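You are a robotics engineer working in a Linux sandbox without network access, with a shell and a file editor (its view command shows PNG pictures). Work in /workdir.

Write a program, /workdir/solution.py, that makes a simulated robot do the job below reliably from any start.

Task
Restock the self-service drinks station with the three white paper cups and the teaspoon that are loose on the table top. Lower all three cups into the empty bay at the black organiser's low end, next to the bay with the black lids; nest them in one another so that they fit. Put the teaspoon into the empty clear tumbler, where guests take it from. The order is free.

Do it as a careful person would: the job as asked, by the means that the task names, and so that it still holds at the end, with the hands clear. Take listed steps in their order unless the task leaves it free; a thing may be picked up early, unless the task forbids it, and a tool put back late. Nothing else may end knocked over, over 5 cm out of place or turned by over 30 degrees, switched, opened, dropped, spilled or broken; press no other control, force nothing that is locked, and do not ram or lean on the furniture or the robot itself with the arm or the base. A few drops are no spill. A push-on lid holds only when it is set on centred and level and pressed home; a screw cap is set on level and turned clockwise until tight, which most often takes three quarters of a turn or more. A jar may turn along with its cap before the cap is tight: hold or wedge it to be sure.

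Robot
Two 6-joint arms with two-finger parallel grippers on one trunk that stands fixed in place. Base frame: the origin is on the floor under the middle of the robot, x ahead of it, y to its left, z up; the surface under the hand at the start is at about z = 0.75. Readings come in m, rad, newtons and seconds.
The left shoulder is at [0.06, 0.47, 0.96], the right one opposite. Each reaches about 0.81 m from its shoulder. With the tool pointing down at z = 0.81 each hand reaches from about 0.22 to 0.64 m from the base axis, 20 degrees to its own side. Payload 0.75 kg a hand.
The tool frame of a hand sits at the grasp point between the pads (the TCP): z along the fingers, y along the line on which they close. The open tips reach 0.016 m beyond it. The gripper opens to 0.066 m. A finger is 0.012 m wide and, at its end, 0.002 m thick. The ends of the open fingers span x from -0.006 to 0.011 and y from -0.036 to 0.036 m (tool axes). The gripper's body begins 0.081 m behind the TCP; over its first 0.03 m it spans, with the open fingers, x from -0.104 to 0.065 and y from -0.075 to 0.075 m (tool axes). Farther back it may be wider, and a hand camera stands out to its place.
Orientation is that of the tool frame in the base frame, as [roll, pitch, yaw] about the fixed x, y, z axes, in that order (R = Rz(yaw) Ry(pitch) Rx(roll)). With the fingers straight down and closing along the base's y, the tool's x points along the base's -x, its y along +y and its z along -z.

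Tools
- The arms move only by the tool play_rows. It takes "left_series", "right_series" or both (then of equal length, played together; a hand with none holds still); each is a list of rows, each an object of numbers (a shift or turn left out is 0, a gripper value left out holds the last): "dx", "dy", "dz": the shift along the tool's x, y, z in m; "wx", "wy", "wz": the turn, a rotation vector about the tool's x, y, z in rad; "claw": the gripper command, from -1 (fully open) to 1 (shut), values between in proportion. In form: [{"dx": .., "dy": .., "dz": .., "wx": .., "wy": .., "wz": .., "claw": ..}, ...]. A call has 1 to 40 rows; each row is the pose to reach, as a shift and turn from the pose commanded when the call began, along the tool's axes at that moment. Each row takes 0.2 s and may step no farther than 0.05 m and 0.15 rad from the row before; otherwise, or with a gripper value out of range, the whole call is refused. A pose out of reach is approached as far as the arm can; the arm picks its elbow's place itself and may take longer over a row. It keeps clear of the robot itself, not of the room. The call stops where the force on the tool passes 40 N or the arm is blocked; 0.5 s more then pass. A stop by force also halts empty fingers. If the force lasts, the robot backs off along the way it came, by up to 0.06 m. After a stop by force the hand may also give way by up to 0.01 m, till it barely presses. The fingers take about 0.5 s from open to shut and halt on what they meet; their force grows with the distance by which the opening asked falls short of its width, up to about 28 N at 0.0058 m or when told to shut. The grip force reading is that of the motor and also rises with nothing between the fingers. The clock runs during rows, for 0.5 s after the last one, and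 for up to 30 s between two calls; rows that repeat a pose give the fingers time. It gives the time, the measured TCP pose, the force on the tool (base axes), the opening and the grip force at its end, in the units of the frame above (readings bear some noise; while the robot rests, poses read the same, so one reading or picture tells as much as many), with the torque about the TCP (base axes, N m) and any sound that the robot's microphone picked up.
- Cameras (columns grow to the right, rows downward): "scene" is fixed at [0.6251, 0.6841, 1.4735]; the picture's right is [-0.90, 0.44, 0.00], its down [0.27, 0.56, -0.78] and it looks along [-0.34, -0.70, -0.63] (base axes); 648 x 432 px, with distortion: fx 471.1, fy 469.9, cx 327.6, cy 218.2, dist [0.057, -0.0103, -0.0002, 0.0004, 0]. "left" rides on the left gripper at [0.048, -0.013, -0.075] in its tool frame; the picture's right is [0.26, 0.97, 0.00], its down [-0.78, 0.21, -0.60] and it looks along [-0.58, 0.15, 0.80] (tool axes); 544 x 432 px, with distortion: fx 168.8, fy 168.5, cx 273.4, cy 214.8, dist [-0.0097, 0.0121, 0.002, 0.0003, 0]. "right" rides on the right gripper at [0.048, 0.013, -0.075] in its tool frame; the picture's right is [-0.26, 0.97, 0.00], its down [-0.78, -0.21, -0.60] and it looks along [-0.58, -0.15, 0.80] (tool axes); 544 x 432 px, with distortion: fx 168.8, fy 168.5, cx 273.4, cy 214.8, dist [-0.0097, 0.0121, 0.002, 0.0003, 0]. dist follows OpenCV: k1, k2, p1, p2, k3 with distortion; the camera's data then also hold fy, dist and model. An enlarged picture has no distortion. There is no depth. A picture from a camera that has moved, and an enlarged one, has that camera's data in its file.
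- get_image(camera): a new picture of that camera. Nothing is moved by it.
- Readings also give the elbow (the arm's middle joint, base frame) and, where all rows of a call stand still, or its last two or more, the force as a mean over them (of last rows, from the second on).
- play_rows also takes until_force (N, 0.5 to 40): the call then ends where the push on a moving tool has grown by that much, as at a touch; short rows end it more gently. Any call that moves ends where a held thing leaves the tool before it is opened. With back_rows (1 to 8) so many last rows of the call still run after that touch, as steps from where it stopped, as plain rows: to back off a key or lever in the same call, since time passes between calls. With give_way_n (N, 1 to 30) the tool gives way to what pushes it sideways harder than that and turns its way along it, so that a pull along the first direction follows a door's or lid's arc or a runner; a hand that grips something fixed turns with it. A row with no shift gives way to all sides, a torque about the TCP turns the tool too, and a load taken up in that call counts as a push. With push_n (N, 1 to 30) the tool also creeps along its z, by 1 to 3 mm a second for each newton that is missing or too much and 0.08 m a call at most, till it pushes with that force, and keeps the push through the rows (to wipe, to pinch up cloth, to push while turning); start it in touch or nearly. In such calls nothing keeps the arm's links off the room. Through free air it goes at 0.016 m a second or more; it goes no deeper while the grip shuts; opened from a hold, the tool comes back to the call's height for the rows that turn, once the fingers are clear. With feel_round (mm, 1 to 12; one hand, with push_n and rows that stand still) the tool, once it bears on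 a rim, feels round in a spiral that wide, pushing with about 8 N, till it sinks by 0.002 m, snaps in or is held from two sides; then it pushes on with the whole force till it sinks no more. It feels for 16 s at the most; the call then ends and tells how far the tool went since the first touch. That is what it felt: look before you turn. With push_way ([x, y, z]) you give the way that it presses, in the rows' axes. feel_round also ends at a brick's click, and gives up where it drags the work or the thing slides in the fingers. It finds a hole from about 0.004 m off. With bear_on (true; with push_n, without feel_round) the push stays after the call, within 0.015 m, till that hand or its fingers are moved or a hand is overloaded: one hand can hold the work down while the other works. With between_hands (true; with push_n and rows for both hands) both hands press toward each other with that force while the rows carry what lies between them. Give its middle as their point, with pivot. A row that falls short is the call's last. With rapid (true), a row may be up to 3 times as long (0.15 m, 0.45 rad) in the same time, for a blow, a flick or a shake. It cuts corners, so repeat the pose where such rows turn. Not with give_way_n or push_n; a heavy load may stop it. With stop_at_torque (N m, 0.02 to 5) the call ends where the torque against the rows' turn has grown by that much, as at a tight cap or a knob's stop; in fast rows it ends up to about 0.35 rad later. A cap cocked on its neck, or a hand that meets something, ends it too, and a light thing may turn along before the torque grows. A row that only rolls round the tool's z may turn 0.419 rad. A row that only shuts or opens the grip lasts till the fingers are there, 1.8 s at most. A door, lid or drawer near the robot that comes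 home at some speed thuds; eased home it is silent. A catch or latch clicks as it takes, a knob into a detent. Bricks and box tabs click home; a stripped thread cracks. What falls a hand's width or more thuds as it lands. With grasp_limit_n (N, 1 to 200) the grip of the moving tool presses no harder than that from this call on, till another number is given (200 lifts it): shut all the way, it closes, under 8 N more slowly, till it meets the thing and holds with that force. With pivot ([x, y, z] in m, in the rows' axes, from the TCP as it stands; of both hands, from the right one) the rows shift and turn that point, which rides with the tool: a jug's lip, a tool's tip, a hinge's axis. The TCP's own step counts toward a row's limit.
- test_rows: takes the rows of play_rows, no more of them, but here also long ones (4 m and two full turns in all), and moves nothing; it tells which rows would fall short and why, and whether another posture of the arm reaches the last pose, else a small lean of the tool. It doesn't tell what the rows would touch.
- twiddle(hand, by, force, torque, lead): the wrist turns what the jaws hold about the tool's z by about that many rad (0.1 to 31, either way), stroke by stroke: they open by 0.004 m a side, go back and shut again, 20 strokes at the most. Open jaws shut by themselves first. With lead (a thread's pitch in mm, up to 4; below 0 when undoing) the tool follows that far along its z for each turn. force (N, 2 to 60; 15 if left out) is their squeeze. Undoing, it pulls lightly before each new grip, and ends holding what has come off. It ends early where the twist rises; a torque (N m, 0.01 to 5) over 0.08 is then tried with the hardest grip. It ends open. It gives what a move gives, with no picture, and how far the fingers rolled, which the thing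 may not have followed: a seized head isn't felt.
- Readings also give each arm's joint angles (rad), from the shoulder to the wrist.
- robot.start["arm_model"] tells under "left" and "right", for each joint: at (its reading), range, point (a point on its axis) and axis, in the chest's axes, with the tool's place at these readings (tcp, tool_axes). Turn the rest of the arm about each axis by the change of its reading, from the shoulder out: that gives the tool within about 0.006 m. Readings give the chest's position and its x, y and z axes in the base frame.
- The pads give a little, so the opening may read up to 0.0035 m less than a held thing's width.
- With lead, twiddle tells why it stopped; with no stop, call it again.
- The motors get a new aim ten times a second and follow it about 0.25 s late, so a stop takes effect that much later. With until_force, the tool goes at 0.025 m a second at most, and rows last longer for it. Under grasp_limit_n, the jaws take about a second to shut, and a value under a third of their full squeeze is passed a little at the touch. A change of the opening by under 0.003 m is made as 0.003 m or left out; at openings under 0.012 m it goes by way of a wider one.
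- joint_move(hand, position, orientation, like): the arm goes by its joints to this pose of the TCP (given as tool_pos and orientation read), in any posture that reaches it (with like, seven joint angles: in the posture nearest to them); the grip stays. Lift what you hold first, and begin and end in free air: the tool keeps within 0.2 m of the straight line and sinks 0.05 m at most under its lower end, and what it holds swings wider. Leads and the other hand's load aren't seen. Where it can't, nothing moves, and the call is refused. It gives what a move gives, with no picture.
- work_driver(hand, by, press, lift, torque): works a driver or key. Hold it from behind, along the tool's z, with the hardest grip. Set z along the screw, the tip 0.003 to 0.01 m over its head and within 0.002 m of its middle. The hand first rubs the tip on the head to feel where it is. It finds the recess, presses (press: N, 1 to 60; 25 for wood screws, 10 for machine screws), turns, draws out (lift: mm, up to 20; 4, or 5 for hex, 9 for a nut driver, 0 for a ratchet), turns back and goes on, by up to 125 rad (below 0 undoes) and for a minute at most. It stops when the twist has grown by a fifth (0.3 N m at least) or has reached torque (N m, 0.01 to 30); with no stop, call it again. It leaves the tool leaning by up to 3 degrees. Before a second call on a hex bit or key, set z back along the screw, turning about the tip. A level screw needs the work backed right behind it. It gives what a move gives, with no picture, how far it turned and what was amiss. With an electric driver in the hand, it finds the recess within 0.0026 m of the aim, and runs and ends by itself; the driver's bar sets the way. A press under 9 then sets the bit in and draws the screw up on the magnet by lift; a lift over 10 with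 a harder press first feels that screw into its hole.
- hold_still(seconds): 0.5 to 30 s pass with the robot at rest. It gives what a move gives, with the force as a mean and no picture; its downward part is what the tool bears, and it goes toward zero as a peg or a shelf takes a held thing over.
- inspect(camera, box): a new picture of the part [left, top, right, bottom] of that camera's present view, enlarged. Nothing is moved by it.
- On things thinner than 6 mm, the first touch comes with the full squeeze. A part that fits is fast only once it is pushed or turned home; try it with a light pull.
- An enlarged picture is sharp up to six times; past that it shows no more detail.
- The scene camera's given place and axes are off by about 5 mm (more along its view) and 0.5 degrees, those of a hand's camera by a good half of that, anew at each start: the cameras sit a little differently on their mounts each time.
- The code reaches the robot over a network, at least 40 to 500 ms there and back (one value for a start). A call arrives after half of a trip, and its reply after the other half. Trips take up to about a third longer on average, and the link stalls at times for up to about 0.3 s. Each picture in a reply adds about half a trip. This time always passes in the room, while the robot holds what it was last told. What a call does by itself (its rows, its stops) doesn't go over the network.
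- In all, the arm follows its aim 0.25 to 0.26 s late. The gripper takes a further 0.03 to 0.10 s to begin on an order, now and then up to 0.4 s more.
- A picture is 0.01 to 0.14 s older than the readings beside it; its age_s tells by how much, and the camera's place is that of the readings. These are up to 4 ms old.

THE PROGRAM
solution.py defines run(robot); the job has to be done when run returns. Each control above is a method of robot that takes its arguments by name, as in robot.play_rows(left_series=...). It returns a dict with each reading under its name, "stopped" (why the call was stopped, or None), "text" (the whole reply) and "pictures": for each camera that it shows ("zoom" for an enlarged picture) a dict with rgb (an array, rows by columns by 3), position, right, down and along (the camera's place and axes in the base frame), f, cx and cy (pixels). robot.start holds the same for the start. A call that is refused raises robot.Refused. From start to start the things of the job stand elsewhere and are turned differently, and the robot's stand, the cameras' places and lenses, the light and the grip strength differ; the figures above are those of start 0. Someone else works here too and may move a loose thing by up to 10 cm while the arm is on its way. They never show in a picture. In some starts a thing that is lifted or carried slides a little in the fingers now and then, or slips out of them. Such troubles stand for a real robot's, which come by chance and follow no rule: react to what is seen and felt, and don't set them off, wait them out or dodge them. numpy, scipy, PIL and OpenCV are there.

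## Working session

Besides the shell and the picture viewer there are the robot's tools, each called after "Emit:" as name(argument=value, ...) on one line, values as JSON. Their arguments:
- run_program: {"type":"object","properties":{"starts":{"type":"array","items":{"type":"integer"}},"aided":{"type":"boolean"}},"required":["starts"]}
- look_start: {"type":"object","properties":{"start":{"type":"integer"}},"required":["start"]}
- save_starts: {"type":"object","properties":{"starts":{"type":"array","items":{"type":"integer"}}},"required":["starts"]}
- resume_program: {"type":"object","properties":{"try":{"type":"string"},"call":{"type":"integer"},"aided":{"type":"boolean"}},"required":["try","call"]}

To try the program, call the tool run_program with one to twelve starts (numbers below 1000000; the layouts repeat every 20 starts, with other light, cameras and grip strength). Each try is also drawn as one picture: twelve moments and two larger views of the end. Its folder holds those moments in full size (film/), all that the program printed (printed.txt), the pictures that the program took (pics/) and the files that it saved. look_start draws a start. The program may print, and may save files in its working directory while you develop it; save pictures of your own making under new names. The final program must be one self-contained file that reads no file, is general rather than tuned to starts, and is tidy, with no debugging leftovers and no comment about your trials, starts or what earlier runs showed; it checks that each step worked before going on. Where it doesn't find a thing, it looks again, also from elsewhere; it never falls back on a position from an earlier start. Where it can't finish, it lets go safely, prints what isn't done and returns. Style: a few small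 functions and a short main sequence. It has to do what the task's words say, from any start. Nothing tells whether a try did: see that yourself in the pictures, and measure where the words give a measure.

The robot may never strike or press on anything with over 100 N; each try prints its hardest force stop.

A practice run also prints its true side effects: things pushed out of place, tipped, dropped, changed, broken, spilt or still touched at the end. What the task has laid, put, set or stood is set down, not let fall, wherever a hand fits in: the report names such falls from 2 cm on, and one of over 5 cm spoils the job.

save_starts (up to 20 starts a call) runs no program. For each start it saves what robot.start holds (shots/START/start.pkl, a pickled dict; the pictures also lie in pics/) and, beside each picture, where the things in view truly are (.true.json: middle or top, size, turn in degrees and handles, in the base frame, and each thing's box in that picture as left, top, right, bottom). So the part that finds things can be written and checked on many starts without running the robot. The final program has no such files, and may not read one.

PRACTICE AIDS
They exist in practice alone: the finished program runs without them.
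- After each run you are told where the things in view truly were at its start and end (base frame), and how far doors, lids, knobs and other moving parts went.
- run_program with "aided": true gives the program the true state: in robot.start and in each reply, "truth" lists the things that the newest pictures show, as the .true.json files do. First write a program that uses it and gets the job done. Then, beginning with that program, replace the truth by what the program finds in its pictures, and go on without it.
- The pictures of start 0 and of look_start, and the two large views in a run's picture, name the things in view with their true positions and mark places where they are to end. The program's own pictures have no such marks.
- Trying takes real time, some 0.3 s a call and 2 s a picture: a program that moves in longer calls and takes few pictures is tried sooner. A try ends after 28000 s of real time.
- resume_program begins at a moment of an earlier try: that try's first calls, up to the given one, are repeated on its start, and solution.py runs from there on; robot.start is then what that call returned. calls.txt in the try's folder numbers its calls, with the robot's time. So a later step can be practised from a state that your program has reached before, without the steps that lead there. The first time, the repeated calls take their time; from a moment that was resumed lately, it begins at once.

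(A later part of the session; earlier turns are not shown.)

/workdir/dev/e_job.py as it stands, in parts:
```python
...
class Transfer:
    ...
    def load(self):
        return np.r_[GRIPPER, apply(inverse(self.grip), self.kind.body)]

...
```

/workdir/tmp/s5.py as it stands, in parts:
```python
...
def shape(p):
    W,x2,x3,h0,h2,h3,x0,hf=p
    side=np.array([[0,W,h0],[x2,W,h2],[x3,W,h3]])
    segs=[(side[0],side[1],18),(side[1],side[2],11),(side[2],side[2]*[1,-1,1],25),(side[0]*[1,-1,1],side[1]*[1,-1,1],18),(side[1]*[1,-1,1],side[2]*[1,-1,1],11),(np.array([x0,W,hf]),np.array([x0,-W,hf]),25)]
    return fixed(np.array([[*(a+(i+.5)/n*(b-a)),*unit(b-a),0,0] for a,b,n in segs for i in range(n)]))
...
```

Emit:
run_program(starts=[52,53,54,55,56,57,58,59,61,62,67,68], aided=false)

```text
start 52: the program ran to its end; ended at 1100 s after 348 calls; force stops 0; side effects: none; picture: runs/025_start52/film.png
truly, at the start (base frame, m): paper cup middle [0.441, 0.156, 0.815], turned 180.0 degrees; front left organiser bay top [0.596, 0.163, 0.753], turned -90.0 degrees; paper cup middle [0.404, 0.322, 0.815], turned -82.0 degrees; paper cup middle [0.233, 0.273, 0.815], turned 93.0 degrees; teaspoon middle [0.242, 0.059, 0.757], turned 79.0 degrees; tumbler middle [0.55, -0.207, 0.796], turned 14.0 degrees; cup lid middle [0.313, 0.481, 0.779], turned -115.0 degrees; cup lid middle [0.313, 0.481, 0.773], turned 178.0 degrees; cup lid middle [0.313, 0.481, 0.767], turned 110.0 degrees; plastic bag middle [0.38, 0.497, 0.773]; cup lid middle [0.44, 0.509, 0.785], turned -48.0 degrees; wooden tray middle [0.378, 0.486, 0.758], turned -90.0 degrees; cup lid middle [0.44, 0.509, 0.779], turned -115.0 degrees; cup lid middle [0.44, 0.509, 0.773],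 turned 177.0 degrees; cup lid middle [0.44, 0.509, 0.767], turned 110.0 degrees; cup lid middle [0.596, 0.037, 0.791], turned 120.0 degrees
truly, at the end (base frame, m): paper cup middle [0.596, 0.162, 0.818], turned -91.0 degrees; front left organiser bay top [0.596, 0.163, 0.753], turned -90.0 degrees; paper cup middle [0.596, 0.162, 0.835], turned 129.0 degrees; paper cup middle [0.596, 0.162, 0.852], turned -38.0 degrees; teaspoon middle [0.56, -0.214, 0.817], turned 144.0 degrees; tumbler middle [0.55, -0.207, 0.796], turned 14.0 degrees; sponge middle [0.285, -0.82, 0.766]; cup lid middle [0.313, 0.481, 0.779], turned -115.0 degrees; cup lid middle [0.313, 0.481, 0.773], turned 178.0 degrees; cup lid middle [0.313, 0.481, 0.767], turned 110.0 degrees; plastic bag middle [0.38, 0.497, 0.773]; cup lid middle [0.44, 0.509, 0.785], turned -48.0 degrees
Done.

start 53: the program ran to its end; ended at 1317 s after 402 calls; force stops 0; side effects: none; picture: runs/025_start53/film.png
truly, at the start (base frame, m): paper cup middle [0.449, 0.175, 0.815], turned -43.0 degrees; front left organiser bay top [0.596, 0.213, 0.753], turned -90.0 degrees; paper cup middle [0.416, 0.331, 0.815], turned -163.0 degrees; paper cup middle [0.264, 0.25, 0.815], turned 12.0 degrees; teaspoon middle [0.312, -0.105, 0.757], turned -143.0 degrees; tumbler middle [0.503, -0.15, 0.796], turned 154.0 degrees; cup lid middle [0.313, 0.531, 0.779], turned -115.0 degrees; cup lid middle [0.313, 0.531, 0.773], turned 178.0 degrees; cup lid middle [0.313, 0.531, 0.767], turned 110.0 degrees; plastic bag middle [0.38, 0.547, 0.773]; wooden tray middle [0.378, 0.536, 0.758], turned -90.0 degrees; cup lid middle [0.44, 0.559, 0.785], turned -48.0 degrees; cup lid middle [0.44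, 0.559, 0.779], turned -115.0 degrees; cup lid middle [0.44, 0.559, 0.773], turned 177.0 degrees; cup lid middle [0.44, 0.559, 0.767], turned 110.0 degrees; cup lid middle [0.596, 0.087, 0.791], turned 120.0 degrees
truly, at the end (base frame, m): paper cup middle [0.597, 0.213, 0.818], turned -89.0 degrees; front left organiser bay top [0.596, 0.213, 0.753], turned -90.0 degrees; paper cup middle [0.597, 0.213, 0.835], turned 38.0 degrees; paper cup middle [0.597, 0.213, 0.851], turned -47.0 degrees; teaspoon middle [0.501, -0.138, 0.817], turned -78.0 degrees; tumbler middle [0.503, -0.15, 0.796], turned 154.0 degrees; sponge middle [0.285, -0.77, 0.766]; cup lid middle [0.313, 0.531, 0.779], turned -115.0 degrees; cup lid middle [0.313, 0.531, 0.773], turned 178.0 degrees; cup lid middle [0.313, 0.531, 0.767], turned 110.0 degrees; plastic bag middle [0.38, 0.547, 0.773]; cup lid middle [0.44, 0.559, 0.785], turned -48.0 degrees; cup lid middle [0.44, 0.559, 0.779], turned -115.0 degrees; wooden tray middle [0.378, 0.536, 0.758], turned -90.0 degrees; cup lid middle [0.44, 0.559, 0.773], turned 177.0 degrees; cup lid middle [0.44, 0.559, 0.767], turned 110.0 degrees
Done.

start 54: the program ran to its end; ended at 1232 s after 429 calls; force stops 0; side effects: none; picture: runs/025_start54/film.png
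truly, at the start (base frame, m): paper cup middle [0.407, 0.131, 0.815], turned -15.0 degrees; front left organiser bay top [0.596, 0.163, 0.753], turned -90.0 degrees; paper cup middle [0.341, 0.307, 0.815], turned -56.0 degrees; paper cup middle [0.275, 0.157, 0.815], turned 8.0 degrees; teaspoon middle [0.232, 0.023, 0.757], turned -70.0 degrees; tumbler middle [0.55, -0.223, 0.796], turned 33.0 degrees; cup lid middle [0.596, 0.037, 0.791], turned 120.0 degrees; cup lid middle [0.313, 0.481, 0.779], turned -115.0 degrees; cup lid middle [0.596, 0.037, 0.785], turned 30.0 degrees; cup lid middle [0.313, 0.481, 0.773], turned 178.0 degrees; cup lid middle [0.313, 0.481, 0.767], turned 110.0 degrees
truly, at the end (base frame, m): paper cup middle [0.597, 0.161, 0.818], turned -47.0 degrees; front left organiser bay top [0.596, 0.163, 0.753], turned -90.0 degrees; paper cup middle [0.597, 0.161, 0.835], turned 141.0 degrees; paper cup middle [0.596, 0.161, 0.851], turned -108.0 degrees; teaspoon middle [0.563, -0.226, 0.817], turned 162.0 degrees; tumbler middle [0.55, -0.223, 0.796], turned 33.0 degrees; sponge middle [0.285, -0.82, 0.766]; cup lid middle [0.313, 0.481, 0.779], turned -115.0 degrees; cup lid middle [0.313, 0.481, 0.773], turned 178.0 degrees; cup lid middle [0.313, 0.481, 0.767], turned 110.0 degrees; plastic bag middle [0.38, 0.497, 0.773]; cup lid middle [0.44, 0.509, 0.785], turned -48.0 degrees
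Done.

start 55: the program ran to its end; ended at 1297 s after 439 calls; force stops 0; side effects: none; picture: runs/025_start55/film.png
truly, at the start (base frame, m): paper cup middle [0.455, 0.195, 0.815], turned 99.0 degrees; front left organiser bay top [0.596, 0.213, 0.753], turned -90.0 degrees; paper cup middle [0.412, 0.357, 0.815], turned 6.0 degrees; paper cup middle [0.275, 0.312, 0.815], turned -79.0 degrees; teaspoon middle [0.448, 0.02, 0.757], turned -149.0 degrees; tumbler middle [0.469, -0.147, 0.796], turned -105.0 degrees; cup lid middle [0.596, 0.087, 0.791], turned 120.0 degrees; cup lid middle [0.596, 0.087, 0.785], turned 30.0 degrees
truly, at the end (base frame, m): paper cup middle [0.599, 0.208, 0.818], turned 54.0 degrees; front left organiser bay top [0.596, 0.213, 0.753], turned -90.0 degrees; paper cup middle [0.599, 0.208, 0.834], turned -54.0 degrees; paper cup middle [0.599, 0.208, 0.85], turned -6.0 degrees; teaspoon middle [0.476, -0.159, 0.818], turned 138.0 degrees; tumbler middle [0.469, -0.147, 0.796], turned -105.0 degrees; sponge middle [0.285, -0.77, 0.766]; cup lid middle [0.313, 0.531, 0.779], turned -115.0 degrees; cup lid middle [0.313, 0.531, 0.773], turned 178.0 degrees; cup lid middle [0.313, 0.531, 0.767], turned 110.0 degrees; plastic bag middle [0.38, 0.547, 0.773]; cup lid middle [0.44, 0.559, 0.785], turned -48.0 degrees; cup lid middle [0.44, 0.559, 0.779], turned -115.0 degrees; wooden tray middle [0.378, 0.536, 0.758], turned -89.0 degrees; cup lid middle [0.44, 0.559, 0.773], turned 177.0 degrees; cup lid middle [0.44, 0.559, 0.767], turned 110.0 degrees
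Done.

start 56: the program ran to its end; ended at 1202 s after 376 calls; force stops 0; side effects: none; picture: runs/025_start56/film.png
truly, at the start (base frame, m): paper cup middle [0.443, 0.154, 0.815], turned 75.0 degrees; front left organiser bay top [0.596, 0.163, 0.753], turned -90.0 degrees; paper cup middle [0.403, 0.302, 0.815], turned -164.0 degrees; paper cup middle [0.282, 0.286, 0.815], turned 175.0 degrees; teaspoon middle [0.345, -0.111, 0.757], turned -132.0 degrees; tumbler middle [0.596, -0.093, 0.796], turned 92.0 degrees; cup lid middle [0.313, 0.481, 0.779], turned -115.0 degrees; cup lid middle [0.44, 0.509, 0.785], turned -48.0 degrees; cup lid middle [0.313, 0.481, 0.773], turned 178.0 degrees; cup lid middle [0.44, 0.509, 0.779], turned -115.0 degrees; plastic bag middle [0.38, 0.497, 0.773]; cup lid middle [0.313, 0.481, 0.767], turned 110.0 degrees; cup lid middle [0.44, 0.509, 0.773], turned 177.0 degrees; cup lid middle [0.44, 0.509, 0.767], turned 110.0 degrees; wooden tray middle [0.378, 0.486, 0.758], turned -89.0 degrees; cup lid middle [0.596, 0.037, 0.791], turned 120.0 degrees
truly, at the end (base frame, m): paper cup middle [0.596, 0.164, 0.818], turned 45.0 degrees; paper cup middle [0.596, 0.164, 0.834], turned 48.0 degrees; paper cup middle [0.596, 0.164, 0.851], turned 10.0 degrees; teaspoon middle [0.6, -0.081, 0.818], turned -108.0 degrees; tumbler middle [0.596, -0.093, 0.796], turned 92.0 degrees; sponge middle [0.285, -0.82, 0.766]; cup lid middle [0.313, 0.481, 0.779], turned -115.0 degrees; cup lid middle [0.313, 0.481, 0.773], turned 178.0 degrees; cup lid middle [0.313, 0.481, 0.767], turned 110.0 degrees; plastic bag middle [0.38, 0.497, 0.773]; cup lid middle [0.44, 0.509, 0.785], turned -48.0 degrees
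Done.

start 57: the program ran to its end; ended at 1129 s after 355 calls; force stops 0; side effects: none; picture: runs/025_start57/film.png
truly, at the start (base frame, m): paper cup middle [0.453, 0.201, 0.815], turned -27.0 degrees; front left organiser bay top [0.596, 0.213, 0.753], turned -90.0 degrees; paper cup middle [0.4, 0.355, 0.815], turned -4.0 degrees; paper cup middle [0.288, 0.287, 0.815], turned -100.0 degrees; teaspoon middle [0.322, -0.028, 0.757], turned -171.0 degrees; tumbler middle [0.508, -0.102, 0.796], turned 167.0 degrees; cup lid middle [0.596, 0.087, 0.791], turned 120.0 degrees; cup lid middle [0.596, 0.087, 0.785], turned 30.0 degrees; cup lid middle [0.313, 0.531, 0.779], turned -115.0 degrees; cup lid middle [0.313, 0.531, 0.773], turned 178.0 degrees; cup lid middle [0.313, 0.531, 0.767], turned 110.0 degrees
truly, at the end (base frame, m): paper cup middle [0.594, 0.215, 0.818], turned -73.0 degrees; front left organiser bay top [0.596, 0.213, 0.753], turned -90.0 degrees; paper cup middle [0.594, 0.215, 0.836], turned -82.0 degrees; paper cup middle [0.594, 0.215, 0.852], turned -147.0 degrees; teaspoon middle [0.52, -0.106, 0.817], turned 159.0 degrees; tumbler middle [0.508, -0.102, 0.796], turned 167.0 degrees; sponge middle [0.285, -0.77, 0.766]; cup lid middle [0.313, 0.531, 0.779], turned -115.0 degrees; cup lid middle [0.313, 0.531, 0.773], turned 178.0 degrees; cup lid middle [0.313, 0.531, 0.767], turned 110.0 degrees; plastic bag middle [0.38, 0.547, 0.773]; cup lid middle [0.44, 0.559, 0.785], turned -48.0 degrees; cup lid middle [0.44, 0.559, 0.779], turned -115.0 degrees; wooden tray middle [0.378, 0.536, 0.758], turned -90.0 degrees; cup lid middle [0.44, 0.559, 0.773], turned 177.0 degrees; cup lid middle [0.44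, 0.559, 0.767], turned 110.0 degrees
Done.

start 58: the program ran to its end; ended at 1199 s after 404 calls; force stops 0; side effects: none; picture: runs/025_start58/film.png
truly, at the start (base frame, m): paper cup middle [0.421, 0.133, 0.815], turned -84.0 degrees; front left organiser bay top [0.596, 0.163, 0.753], turned -90.0 degrees; paper cup middle [0.408, 0.284, 0.815], turned 64.0 degrees; paper cup middle [0.25, 0.268, 0.815], turned 130.0 degrees; teaspoon middle [0.411, 0.014, 0.757], turned -15.0 degrees; tumbler middle [0.473, -0.25, 0.796], turned -9.0 degrees; cup lid middle [0.313, 0.481, 0.779], turned -115.0 degrees; cup lid middle [0.313, 0.481, 0.773], turned 178.0 degrees; cup lid middle [0.313, 0.481, 0.767], turned 110.0 degrees; plastic bag middle [0.38, 0.497, 0.773]; cup lid middle [0.44, 0.509, 0.785], turned -48.0 degrees; wooden tray middle [0.378, 0.486, 0.758], turned -89.0 degrees; cup lid middle [0.44, 0.509, 0.779], turned -115.0 degrees; cup lid middle [0.596, 0.037, 0.791], turned 120.0 degrees; cup lid middle [0.44, 0.509, 0.773], turned 177.0 degrees; cup lid middle [0.596, 0.037, 0.785], turned 30.0 degrees
truly, at the end (base frame, m): paper cup middle [0.596, 0.163, 0.818], turned -107.0 degrees; front left organiser bay top [0.596, 0.163, 0.753], turned -90.0 degrees; paper cup middle [0.596, 0.163, 0.834], turned -104.0 degrees; paper cup middle [0.596, 0.163, 0.85], turned -19.0 degrees; teaspoon middle [0.463, -0.242, 0.817], turned -46.0 degrees; tumbler middle [0.473, -0.25, 0.796], turned -9.0 degrees; sponge middle [0.285, -0.82, 0.766]; cup lid middle [0.313, 0.481, 0.779], turned -115.0 degrees; cup lid middle [0.313, 0.481, 0.773], turned 178.0 degrees; cup lid middle [0.313, 0.481, 0.767], turned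 110.0 degrees; plastic bag middle [0.38, 0.497, 0.773]; cup lid middle [0.44, 0.509, 0.785], turned -48.0 degrees
the cup is no longer where it was
Done.

start 59: the program ran to its end; ended at 1343 s after 429 calls; force stops 0; side effects: none; picture: runs/025_start59/film.png
truly, at the start (base frame, m): paper cup middle [0.415, 0.141, 0.815], turned 166.0 degrees; front left organiser bay top [0.596, 0.163, 0.753], turned -90.0 degrees; paper cup middle [0.421, 0.297, 0.815], turned -130.0 degrees; paper cup middle [0.274, 0.197, 0.815], turned -116.0 degrees; teaspoon middle [0.291, 0.023, 0.757], turned -88.0 degrees; tumbler middle [0.615, -0.141, 0.796], turned 2.0 degrees; cup lid middle [0.313, 0.481, 0.779], turned -115.0 degrees; cup lid middle [0.313, 0.481, 0.773], turned 178.0 degrees; cup lid middle [0.313, 0.481, 0.767], turned 110.0 degrees; plastic bag middle [0.38, 0.497, 0.773]; cup lid middle [0.44, 0.509, 0.785], turned -48.0 degrees; wooden tray middle [0.378, 0.486, 0.758], turned -90.0 degrees; cup lid middle [0.44, 0.509, 0.779], turned -115.0 degrees; cup lid middle [0.596, 0.037, 0.791], turned 120.0 degrees; cup lid middle [0.44, 0.509, 0.773], turned 177.0 degrees; cup lid middle [0.596, 0.037, 0.785], turned 30.0 degrees
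truly, at the end (base frame, m): paper cup middle [0.597, 0.164, 0.818], turned 135.0 degrees; front left organiser bay top [0.596, 0.163, 0.753], turned -90.0 degrees; paper cup middle [0.597, 0.164, 0.836], turned 82.0 degrees; paper cup middle [0.597, 0.164, 0.854], turned 114.0 degrees; teaspoon middle [0.622, -0.13, 0.817], turned -122.0 degrees; tumbler middle [0.615, -0.141, 0.796], turned 2.0 degrees; sponge middle [0.285, -0.82, 0.766]; cup lid middle [0.313, 0.481, 0.779], turned -115.0 degrees; cup lid middle [0.313, 0.481, 0.773], turned 178.0 degrees; cup lid middle [0.313, 0.481, 0.767], turned 110.0 degrees; plastic bag middle [0.38, 0.497, 0.773]; cup lid middle [0.44, 0.509, 0.785], turned -48.0 degrees; cup lid middle [0.44, 0.509, 0.779], turned -115.0 degrees
the teaspoon is no longer where it was
Done.

start 61: the program ran to its end; ended at 1366 s after 484 calls; force stops 0; side effects: none; picture: runs/025_start61/film.png
truly, at the start (base frame, m): paper cup middle [0.442, 0.18, 0.815], turned 70.0 degrees; front left organiser bay top [0.596, 0.213, 0.753], turned -90.0 degrees; paper cup middle [0.346, 0.365, 0.815], turned 86.0 degrees; paper cup middle [0.288, 0.235, 0.815], turned 160.0 degrees; teaspoon middle [0.267, -0.05, 0.757], turned 47.0 degrees; tumbler middle [0.593, -0.122, 0.796], turned -69.0 degrees; cup lid middle [0.596, 0.087, 0.791], turned 120.0 degrees; cup lid middle [0.596, 0.087, 0.785], turned 30.0 degrees; cup lid middle [0.313, 0.531, 0.779], turned -115.0 degrees; cup lid middle [0.313, 0.531, 0.773], turned 178.0 degrees; cup lid middle [0.313, 0.531, 0.767], turned 110.0 degrees
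truly, at the end (base frame, m): paper cup middle [0.597, 0.213, 0.818], turned 23.0 degrees; front left organiser bay top [0.596, 0.213, 0.753], turned -90.0 degrees; paper cup middle [0.597, 0.212, 0.851], turned -81.0 degrees; paper cup middle [0.597, 0.212, 0.834], turned 114.0 degrees; teaspoon middle [0.606, -0.123, 0.817], turned -178.0 degrees; tumbler middle [0.593, -0.122, 0.796], turned -69.0 degrees; sponge middle [0.285, -0.77, 0.766]; cup lid middle [0.313, 0.531, 0.779], turned -115.0 degrees; cup lid middle [0.313, 0.531, 0.773], turned 178.0 degrees; cup lid middle [0.313, 0.531, 0.767], turned 110.0 degrees; plastic bag middle [0.38, 0.547, 0.773]; cup lid middle [0.44, 0.559, 0.785], turned -48.0 degrees; cup lid middle [0.44, 0.559, 0.779], turned -115.0 degrees; wooden tray middle [0.378, 0.536, 0.758], turned -89.0 degrees; cup lid middle [0.44, 0.559, 0.773], turned 177.0 degrees; cup lid middle [0.44, 0.559, 0.767], turned 110.0 degrees
the cup is no longer where it was
Done.

start 62: the program ran to its end; ended at 1463 s after 450 calls; force stops 0; side effects: none; picture: runs/025_start62/film.png
truly, at the start (base frame, m): paper cup middle [0.394, 0.235, 0.815], turned -88.0 degrees; front left organiser bay top [0.596, 0.213, 0.753], turned -90.0 degrees; paper cup middle [0.417, 0.373, 0.815], turned -113.0 degrees; paper cup middle [0.254, 0.25, 0.815], turned -18.0 degrees; teaspoon middle [0.24, -0.011, 0.757], turned -48.0 degrees; tumbler middle [0.504, -0.198, 0.796], turned 148.0 degrees; cup lid middle [0.313, 0.531, 0.779], turned -115.0 degrees; cup lid middle [0.313, 0.531, 0.773], turned 178.0 degrees; cup lid middle [0.596, 0.087, 0.791], turned 120.0 degrees; cup lid middle [0.313, 0.531, 0.767], turned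 110.0 degrees; cup lid middle [0.596, 0.087, 0.785], turned 30.0 degrees; plastic bag middle [0.38, 0.547, 0.773]
truly, at the end (base frame, m): paper cup middle [0.601, 0.21, 0.818], turned -164.0 degrees; front left organiser bay top [0.596, 0.213, 0.753], turned -90.0 degrees; paper cup middle [0.601, 0.21, 0.834], turned 155.0 degrees; paper cup middle [0.601, 0.21, 0.85], turned -115.0 degrees; teaspoon middle [0.497, -0.185, 0.82], turned -91.0 degrees; tumbler middle [0.504, -0.198, 0.796], turned 148.0 degrees; sponge middle [0.285, -0.77, 0.766]; cup lid middle [0.313, 0.531, 0.779], turned -115.0 degrees; cup lid middle [0.313, 0.531, 0.773], turned 178.0 degrees; cup lid middle [0.313, 0.531, 0.767], turned 110.0 degrees; plastic bag middle [0.38, 0.547, 0.773]; cup lid middle [0.44, 0.559, 0.785], turned -48.0 degrees; cup lid middle [0.44, 0.559, 0.779], turned -115.0 degrees; wooden tray middle [0.378, 0.536, 0.758], turned -89.0 degrees; cup lid middle [0.44, 0.559, 0.773], turned 177.0 degrees; cup lid middle [0.44, 0.559, 0.767], turned 110.0 degrees
the right arm stopped: stopped in row 11 (right hand): the held thing left the tool; the commanded pose is now the measured one
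Not done: the teaspoon not seen in the tumbler

start 67: the program ran to its end; ended at 1294 s after 434 calls; force stops 0; side effects: none; picture: runs/025_start67/film.png
truly, at the start (base frame, m): paper cup middle [0.46, 0.2, 0.815], turned -100.0 degrees; front left organiser bay top [0.596, 0.213, 0.753], turned -90.0 degrees; paper cup middle [0.418, 0.333, 0.815], turned -63.0 degrees; paper cup middle [0.289, 0.234, 0.815], turned -166.0 degrees; teaspoon middle [0.299, 0.142, 0.757], turned -171.0 degrees; tumbler middle [0.565, -0.047, 0.796], turned 40.0 degrees; cup lid middle [0.44, 0.559, 0.785], turned -48.0 degrees; cup lid middle [0.313, 0.531, 0.779], turned -115.0 degrees; cup lid middle [0.44, 0.559, 0.779], turned -115.0 degrees; plastic bag middle [0.38, 0.547, 0.773]; cup lid middle [0.313, 0.531, 0.773], turned 178.0 degrees; cup lid middle [0.44, 0.559, 0.773], turned 177.0 degrees; cup lid middle [0.313, 0.531, 0.767], turned 110.0 degrees; cup lid middle [0.44, 0.559, 0.767], turned 110.0 degrees; wooden tray middle [0.378, 0.536, 0.758], turned -90.0 degrees; cup lid middle [0.596, 0.087, 0.791], turned 120.0 degrees
truly, at the end (base frame, m): paper cup middle [0.602, 0.204, 0.818], turned -131.0 degrees; paper cup middle [0.602, 0.204, 0.835], turned 156.0 degrees; paper cup middle [0.602, 0.204, 0.851], turned 149.0 degrees; teaspoon middle [0.578, -0.05, 0.817], turned 175.0 degrees; tumbler middle [0.565, -0.047, 0.796], turned 40.0 degrees; sponge middle [0.285, -0.77, 0.766]; cup lid middle [0.313, 0.531, 0.779], turned -115.0 degrees; cup lid middle [0.313, 0.531, 0.773], turned 178.0 degrees; cup lid middle [0.313, 0.531, 0.767], turned 110.0 degrees; plastic bag middle [0.38, 0.547, 0.773]; cup lid middle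 [0.44, 0.559, 0.785], turned -48.0 degrees; cup lid middle [0.44, 0.559, 0.779], turned -115.0 degrees; wooden tray middle [0.378, 0.536, 0.758], turned -90.0 degrees; cup lid middle [0.44, 0.559, 0.773], turned 177.0 degrees; cup lid middle [0.44, 0.559, 0.767], turned 110.0 degrees
the left hand cannot bring the teaspoon to the tumbler
the left hand cannot bring the teaspoon to the tumbler
Done.

start 68: the program ran to its end; ended at 1262 s after 441 calls; force stops 0; side effects: none; picture: runs/025_start68/film.png
truly, at the start (base frame, m): paper cup middle [0.471, 0.207, 0.815], turned 179.0 degrees; front left organiser bay top [0.596, 0.213, 0.753], turned -90.0 degrees; paper cup middle [0.424, 0.346, 0.815], turned 132.0 degrees; paper cup middle [0.247, 0.268, 0.815], turned -111.0 degrees; teaspoon middle [0.25, 0.024, 0.757], turned 38.0 degrees; tumbler middle [0.588, -0.065, 0.796], turned -64.0 degrees; cup lid middle [0.515, -0.625, 0.758], turned 10.0 degrees; cup lid middle [0.515, -0.75, 0.758], turned -60.0 degrees; sponge middle [0.285, -0.77, 0.766]
truly, at the end (base frame, m): paper cup middle [0.593, 0.213, 0.818], turned 135.0 degrees; paper cup middle [0.593, 0.213, 0.836], turned 54.0 degrees; paper cup middle [0.593, 0.213, 0.852], turned 142.0 degrees; teaspoon middle [0.597, -0.056, 0.817], turned -136.0 degrees; tumbler middle [0.588, -0.065, 0.796], turned -64.0 degrees; sponge middle [0.285, -0.77, 0.766]; cup lid middle [0.313, 0.531, 0.779], turned -115.0 degrees; cup lid middle [0.313, 0.531, 0.773], turned 178.0 degrees; cup lid middle [0.313, 0.531, 0.767], turned 110.0 degrees; plastic bag middle [0.38, 0.547, 0.773]; cup lid middle [0.44, 0.559, 0.785], turned -48.0 degrees; cup lid middle [0.44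, 0.559, 0.779], turned -115.0 degrees; wooden tray middle [0.378, 0.536, 0.758], turned -89.0 degrees; cup lid middle [0.44, 0.559, 0.773], turned 177.0 degrees; cup lid middle [0.44, 0.559, 0.767], turned 110.0 degrees
Done.
```

View /workdir/runs/025_start62/film.png

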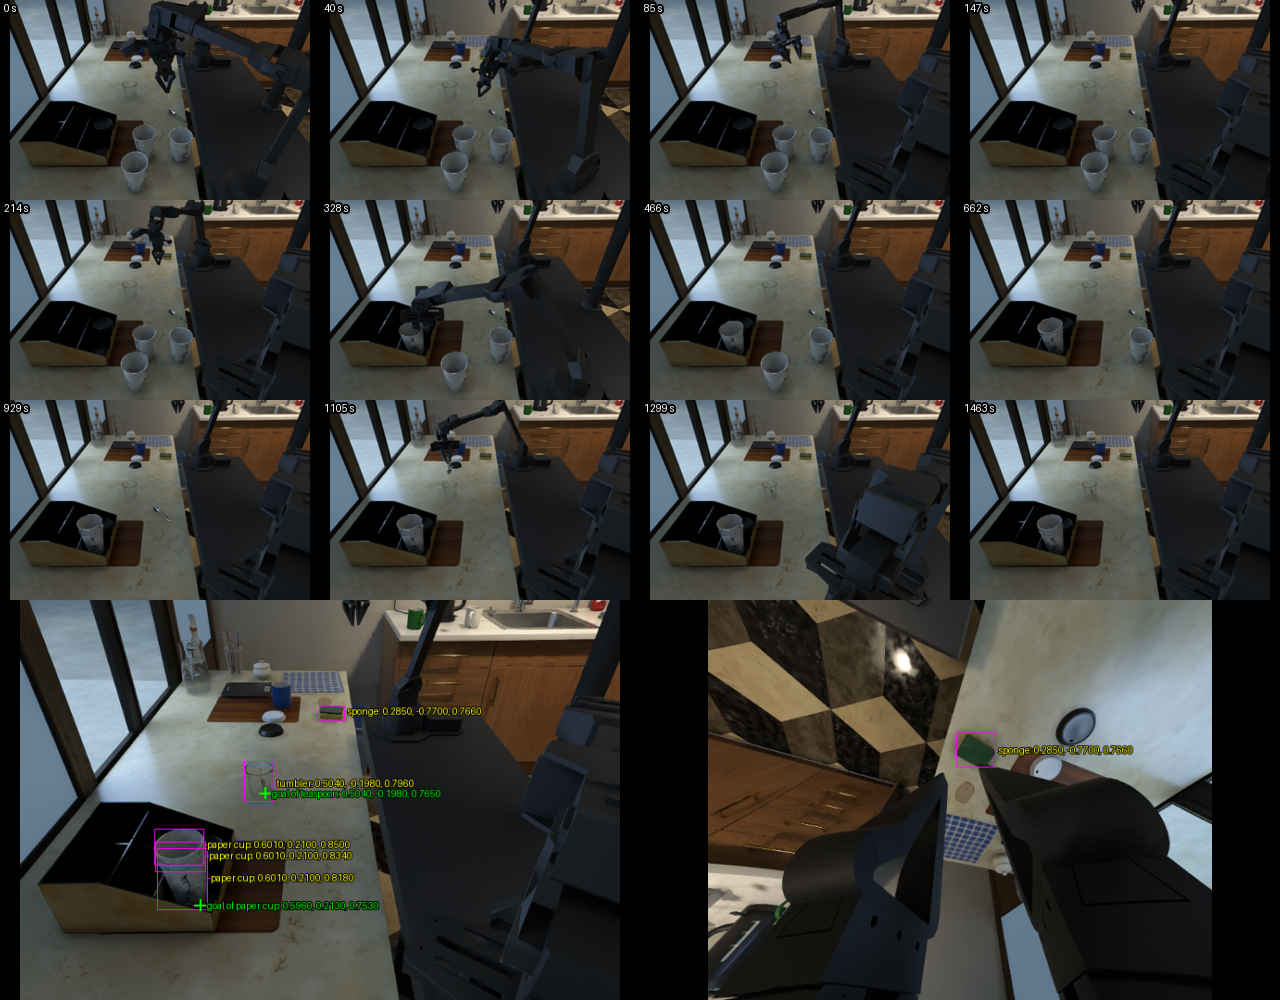

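View /workdir/runs/025_start67/film.png

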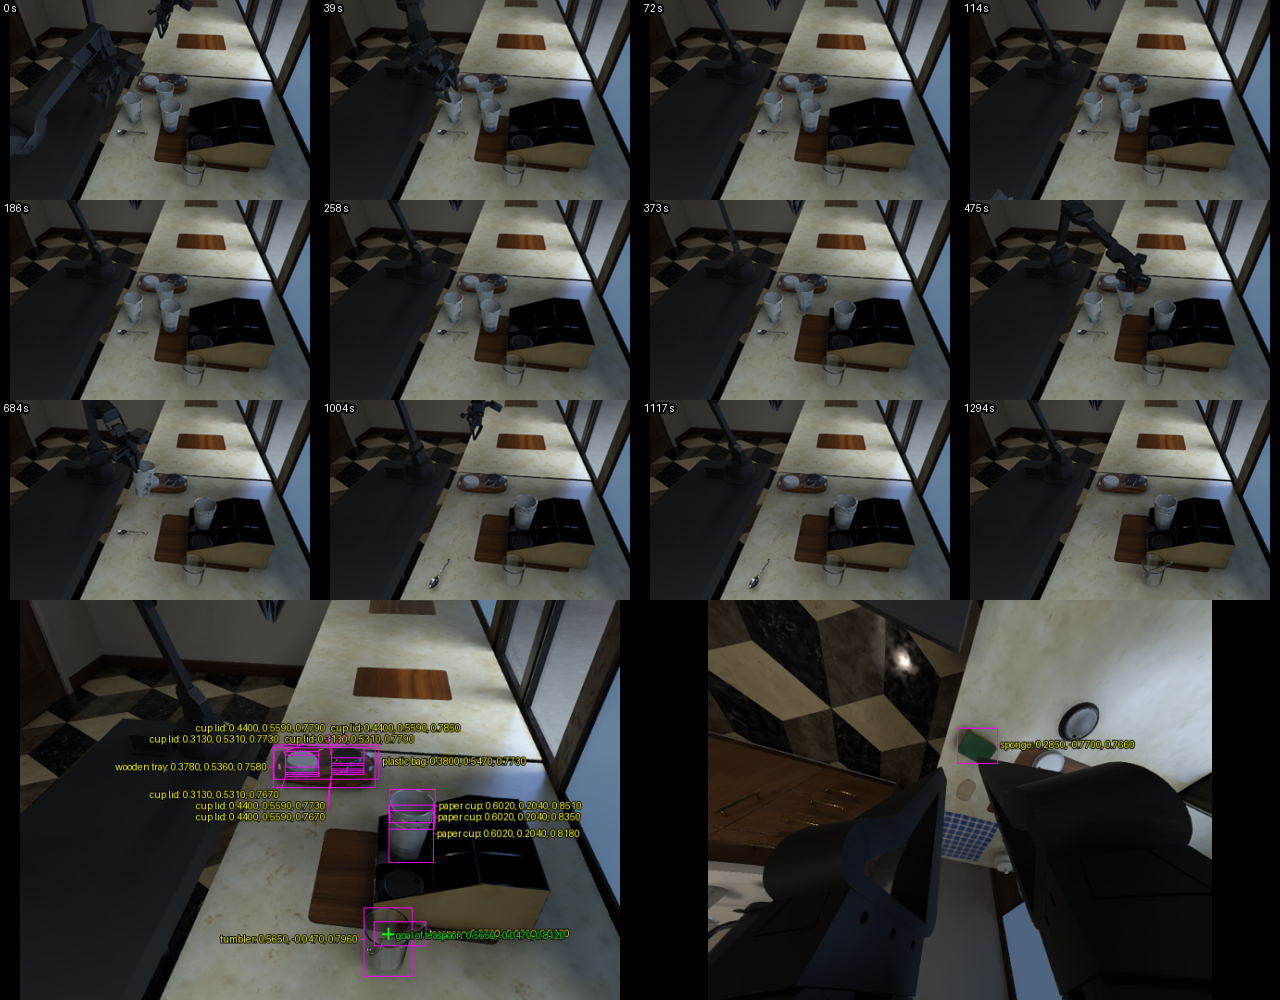

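```bash
cd /workdir; cp solution.py tmp/solution_run025.py; rm -rf tmp/dev_v7; cp -r dev tmp/dev_v7; awk 'NR>284 {printf "%s:%s:%s ", $1,$2,substr($4,1,4)}' runs/025_start62/calls.txt; echo; ls runs/025_start62/pics | grep png | sort -n | tail -60 | tr '\n' ' '; cat runs/025_start62/pics/$(ls runs/025_start62/pics | grep json | sort -n | tail -1)
```

```text
285:892.8:play 286:894.2:play 287:895.9:play 288:897.5:play 289:899.6:play 290:899.7:insp 291:899.9:insp 292:904.5:play 293:910.0:play 294:916.9:play 295:923.8:play 296:928.0:play 297:928.9:join 298:929.0:insp 299:929.2:insp 300:929.4:insp 301:929.6:insp 302:936.5:play 303:940.6:play 304:940.7:insp 305:945.4:play 306:945.5:insp 307:949.2:play 308:949.3:insp 309:953.0:play 310:953.2:insp 311:960.1:play 312:967.0:play 313:971.2:play 314:972.1:join 315:979.0:play 316:983.0:play 317:983.2:insp 318:987.7:play 319:987.8:insp 320:991.5:play 321:991.6:insp 322:995.3:play 323:995.4:insp 324:1002.3:play 325:1009.3:play 326:1013.8:play 327:1014.7:join 328:1044.8:test 329:1048.6:test 330:1058.1:play 331:1065.0:play 332:1071.8:play 333:1073.4:play 334:1073.6:insp 335:1073.8:insp 336:1077.5:play 337:1077.7:insp 338:1077.8:insp 339:1079.6:play 340:1081.0:play 341:1082.5:play 342:1084.1:play 343:1086.2:play 344:1086.3:insp 345:1086.5:insp 346:1088.8:play 347:1098.5:play 348:1105.3:play 349:1106.8:play 350:1106.9:insp 351:1107.1:insp 352:1107.5:insp 353:1107.6:insp 354:1110.5:play 355:1113.3:play 356:1113.5:insp 357:1113.7:insp 358:1116.7:play 359:1118.5:play 360:1120.0:play 361:1121.0:play 362:1122.6:play 363:1124.7:play 364:1128.0:play 365:1134.8:play 366:1141.7:play 367:1144.5:play 368:1145.4:join 369:1145.5:insp 370:1145.7:insp 371:1145.9:insp 372:1146.1:insp 373:1153.0:play 374:1157.0:play 375:1157.2:insp 376:1161.7:play 377:1161.8:insp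 378:1165.6:play 379:1165.7:insp 380:1169.4:play 381:1169.5:insp 382:1176.5:play 383:1183.4:play 384:1187.5:play 385:1188.3:join 386:1195.2:play 387:1199.3:play 388:1199.4:insp 389:1204.1:play 390:1204.2:insp 391:1208.2:play 392:1208.4:insp 393:1212.1:play 394:1212.2:insp 395:1219.2:play 396:1226.0:play 397:1230.5:play 398:1231.4:join 399:1268.2:play 400:1271.3:play 401:1271.4:insp 402:1277.5:play 403:1277.7:insp 404:1281.0:play 405:1281.1:insp 406:1284.8:play 407:1284.9:insp 408:1291.8:play 409:1298.7:play 410:1300.7:play 411:1301.6:join 412:1308.4:play 413:1311.3:play 414:1311.4:insp 415:1317.5:play 416:1317.7:insp 417:1321.0:play 418:1321.1:insp 419:1325.0:play 420:1325.2:insp 421:1332.1:play 422:1338.9:play 423:1341.0:play 424:1341.8:join 425:1378.6:play 426:1383.5:play 427:1383.7:insp 428:1388.2:play 429:1388.3:insp 430:1392.6:play 431:1392.7:insp 432:1397.5:play 433:1397.6:insp 434:1404.5:play 435:1411.4:play 436:1416.4:play 437:1417.3:join 438:1424.1:play 439:1429.2:play 440:1429.3:insp 441:1433.9:play 442:1434.0:insp 443:1438.5:play 444:1438.6:insp 445:1443.4:play 446:1443.5:insp 447:1450.4:play 448:1457.3:play 449:1462.5:play 450:1463.4:join 
314_zoom.png 316_zoom.png 327_zoom.png 328_zoom.png 330_zoom.png 331_zoom.png 337_zoom.png 338_zoom.png 346_zoom.png 347_zoom.png 348_zoom.png 349_zoom.png 352_zoom.png 354_zoom.png 356_zoom.png 358_zoom.png 366_zoom.png 368_zoom.png 370_zoom.png 372_zoom.png 384_zoom.png 385_zoom.png 387_zoom.png 388_zoom.png 394_zoom.png 395_zoom.png 401_zoom.png 402_zoom.png 403_zoom.png 404_zoom.png 407_zoom.png 408_zoom.png 420_zoom.png 421_zoom.png 422_zoom.png 423_zoom.png 426_zoom.png 428_zoom.png 431_zoom.png 433_zoom.png 440_zoom.png 442_zoom.png 444_zoom.png 446_zoom.png 454_zoom.png 456_zoom.png 458_zoom.png 460_zoom.png 468_zoom.png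 470_zoom.png 472_zoom.png 474_zoom.png 482_zoom.png 484_zoom.png 486_zoom.png 488_zoom.png 495_zoom.png 497_zoom.png 499_zoom.png 501_zoom.png {"position": [0.2097, -0.0039, 1.0862], "right": [0.2994, 0.9539, 0.0222], "down": [0.7722, -0.2559, 0.5815], "along": [0.5604, -0.157, -0.8132], "f": 254.0, "cx": 274.1, "cy": 321.3, "age_s": 0.127}
```

```bash
cd /workdir; python - <<'EOF'
import json,cv2,numpy as np
d='runs/025_start62/pics/'
tiles=[]
for n in (420,421,422,423,440,442,444,446,468,470,472,474,495,497,499,501):
    j=json.load(open(d+f'{n}_zoom.json')); im=cv2.imread(d+f'{n}_zoom.png')
    R=np.array([j['right'],j['down'],j['along']]); p=R@(np.array([.504,-.198,.81])-j['position'])
    if p[2]<=0: continue
    u=j['f']*p[:2]/p[2]+[j['cx'],j['cy']]; r=int(j['f']*0.095/p[2])
    if not(r*.4<u[0]<im.shape[1]-r*.4 and r*.4<u[1]<im.shape[0]-r*.4): continue
    c=cv2.getRectSubPix(im,(2*r,2*r),(float(u[0]),float(u[1])))
    c=cv2.resize((255*(c/255)**.7).astype(np.uint8),(320,320),interpolation=cv2.INTER_CUBIC); cv2.putText(c,str(n),(5,20),0,.6,(0,255,255),2); tiles.append(c)
tiles=(tiles+[np.zeros_like(tiles[0])]*8)[:8]
cv2.imwrite('tmp/end62.png',np.vstack([np.hstack(tiles[:4]),np.hstack(tiles[4:])]))
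EOF
```

```text
(no output)
```

View /workdir/tmp/end62.png

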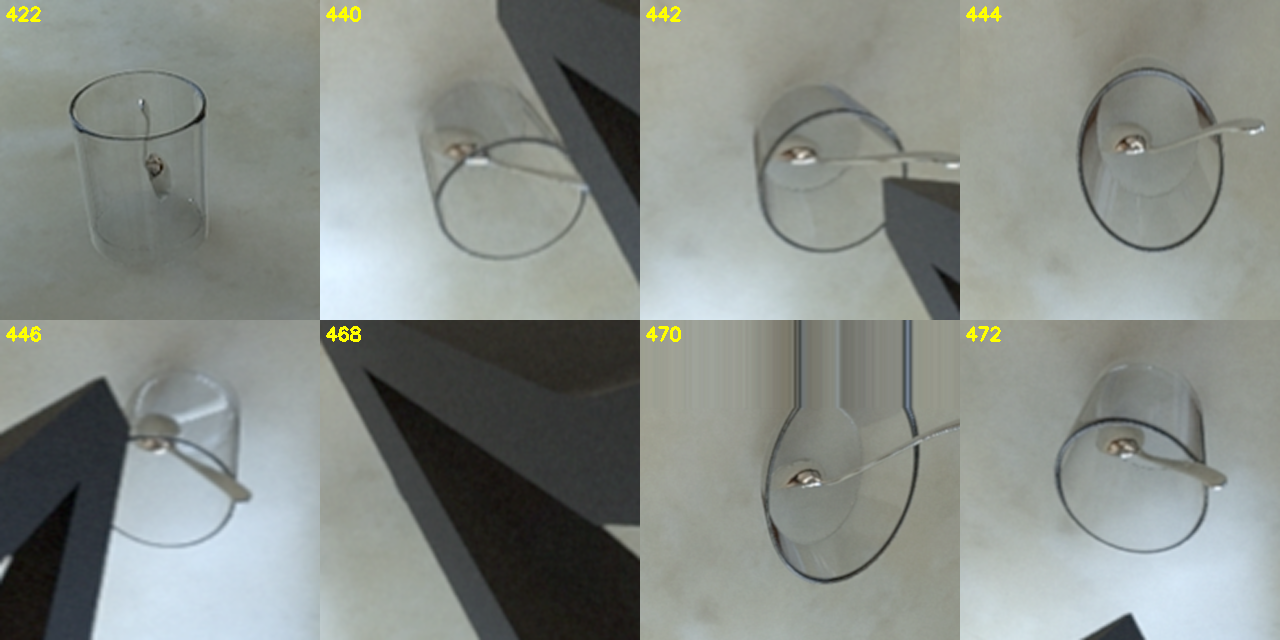

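Emit:
save_starts(starts=[62])

```text
shots/62: start.pkl, pics/000_scene.true.json, pics/000_right.true.json, pics/000_left.true.json
```

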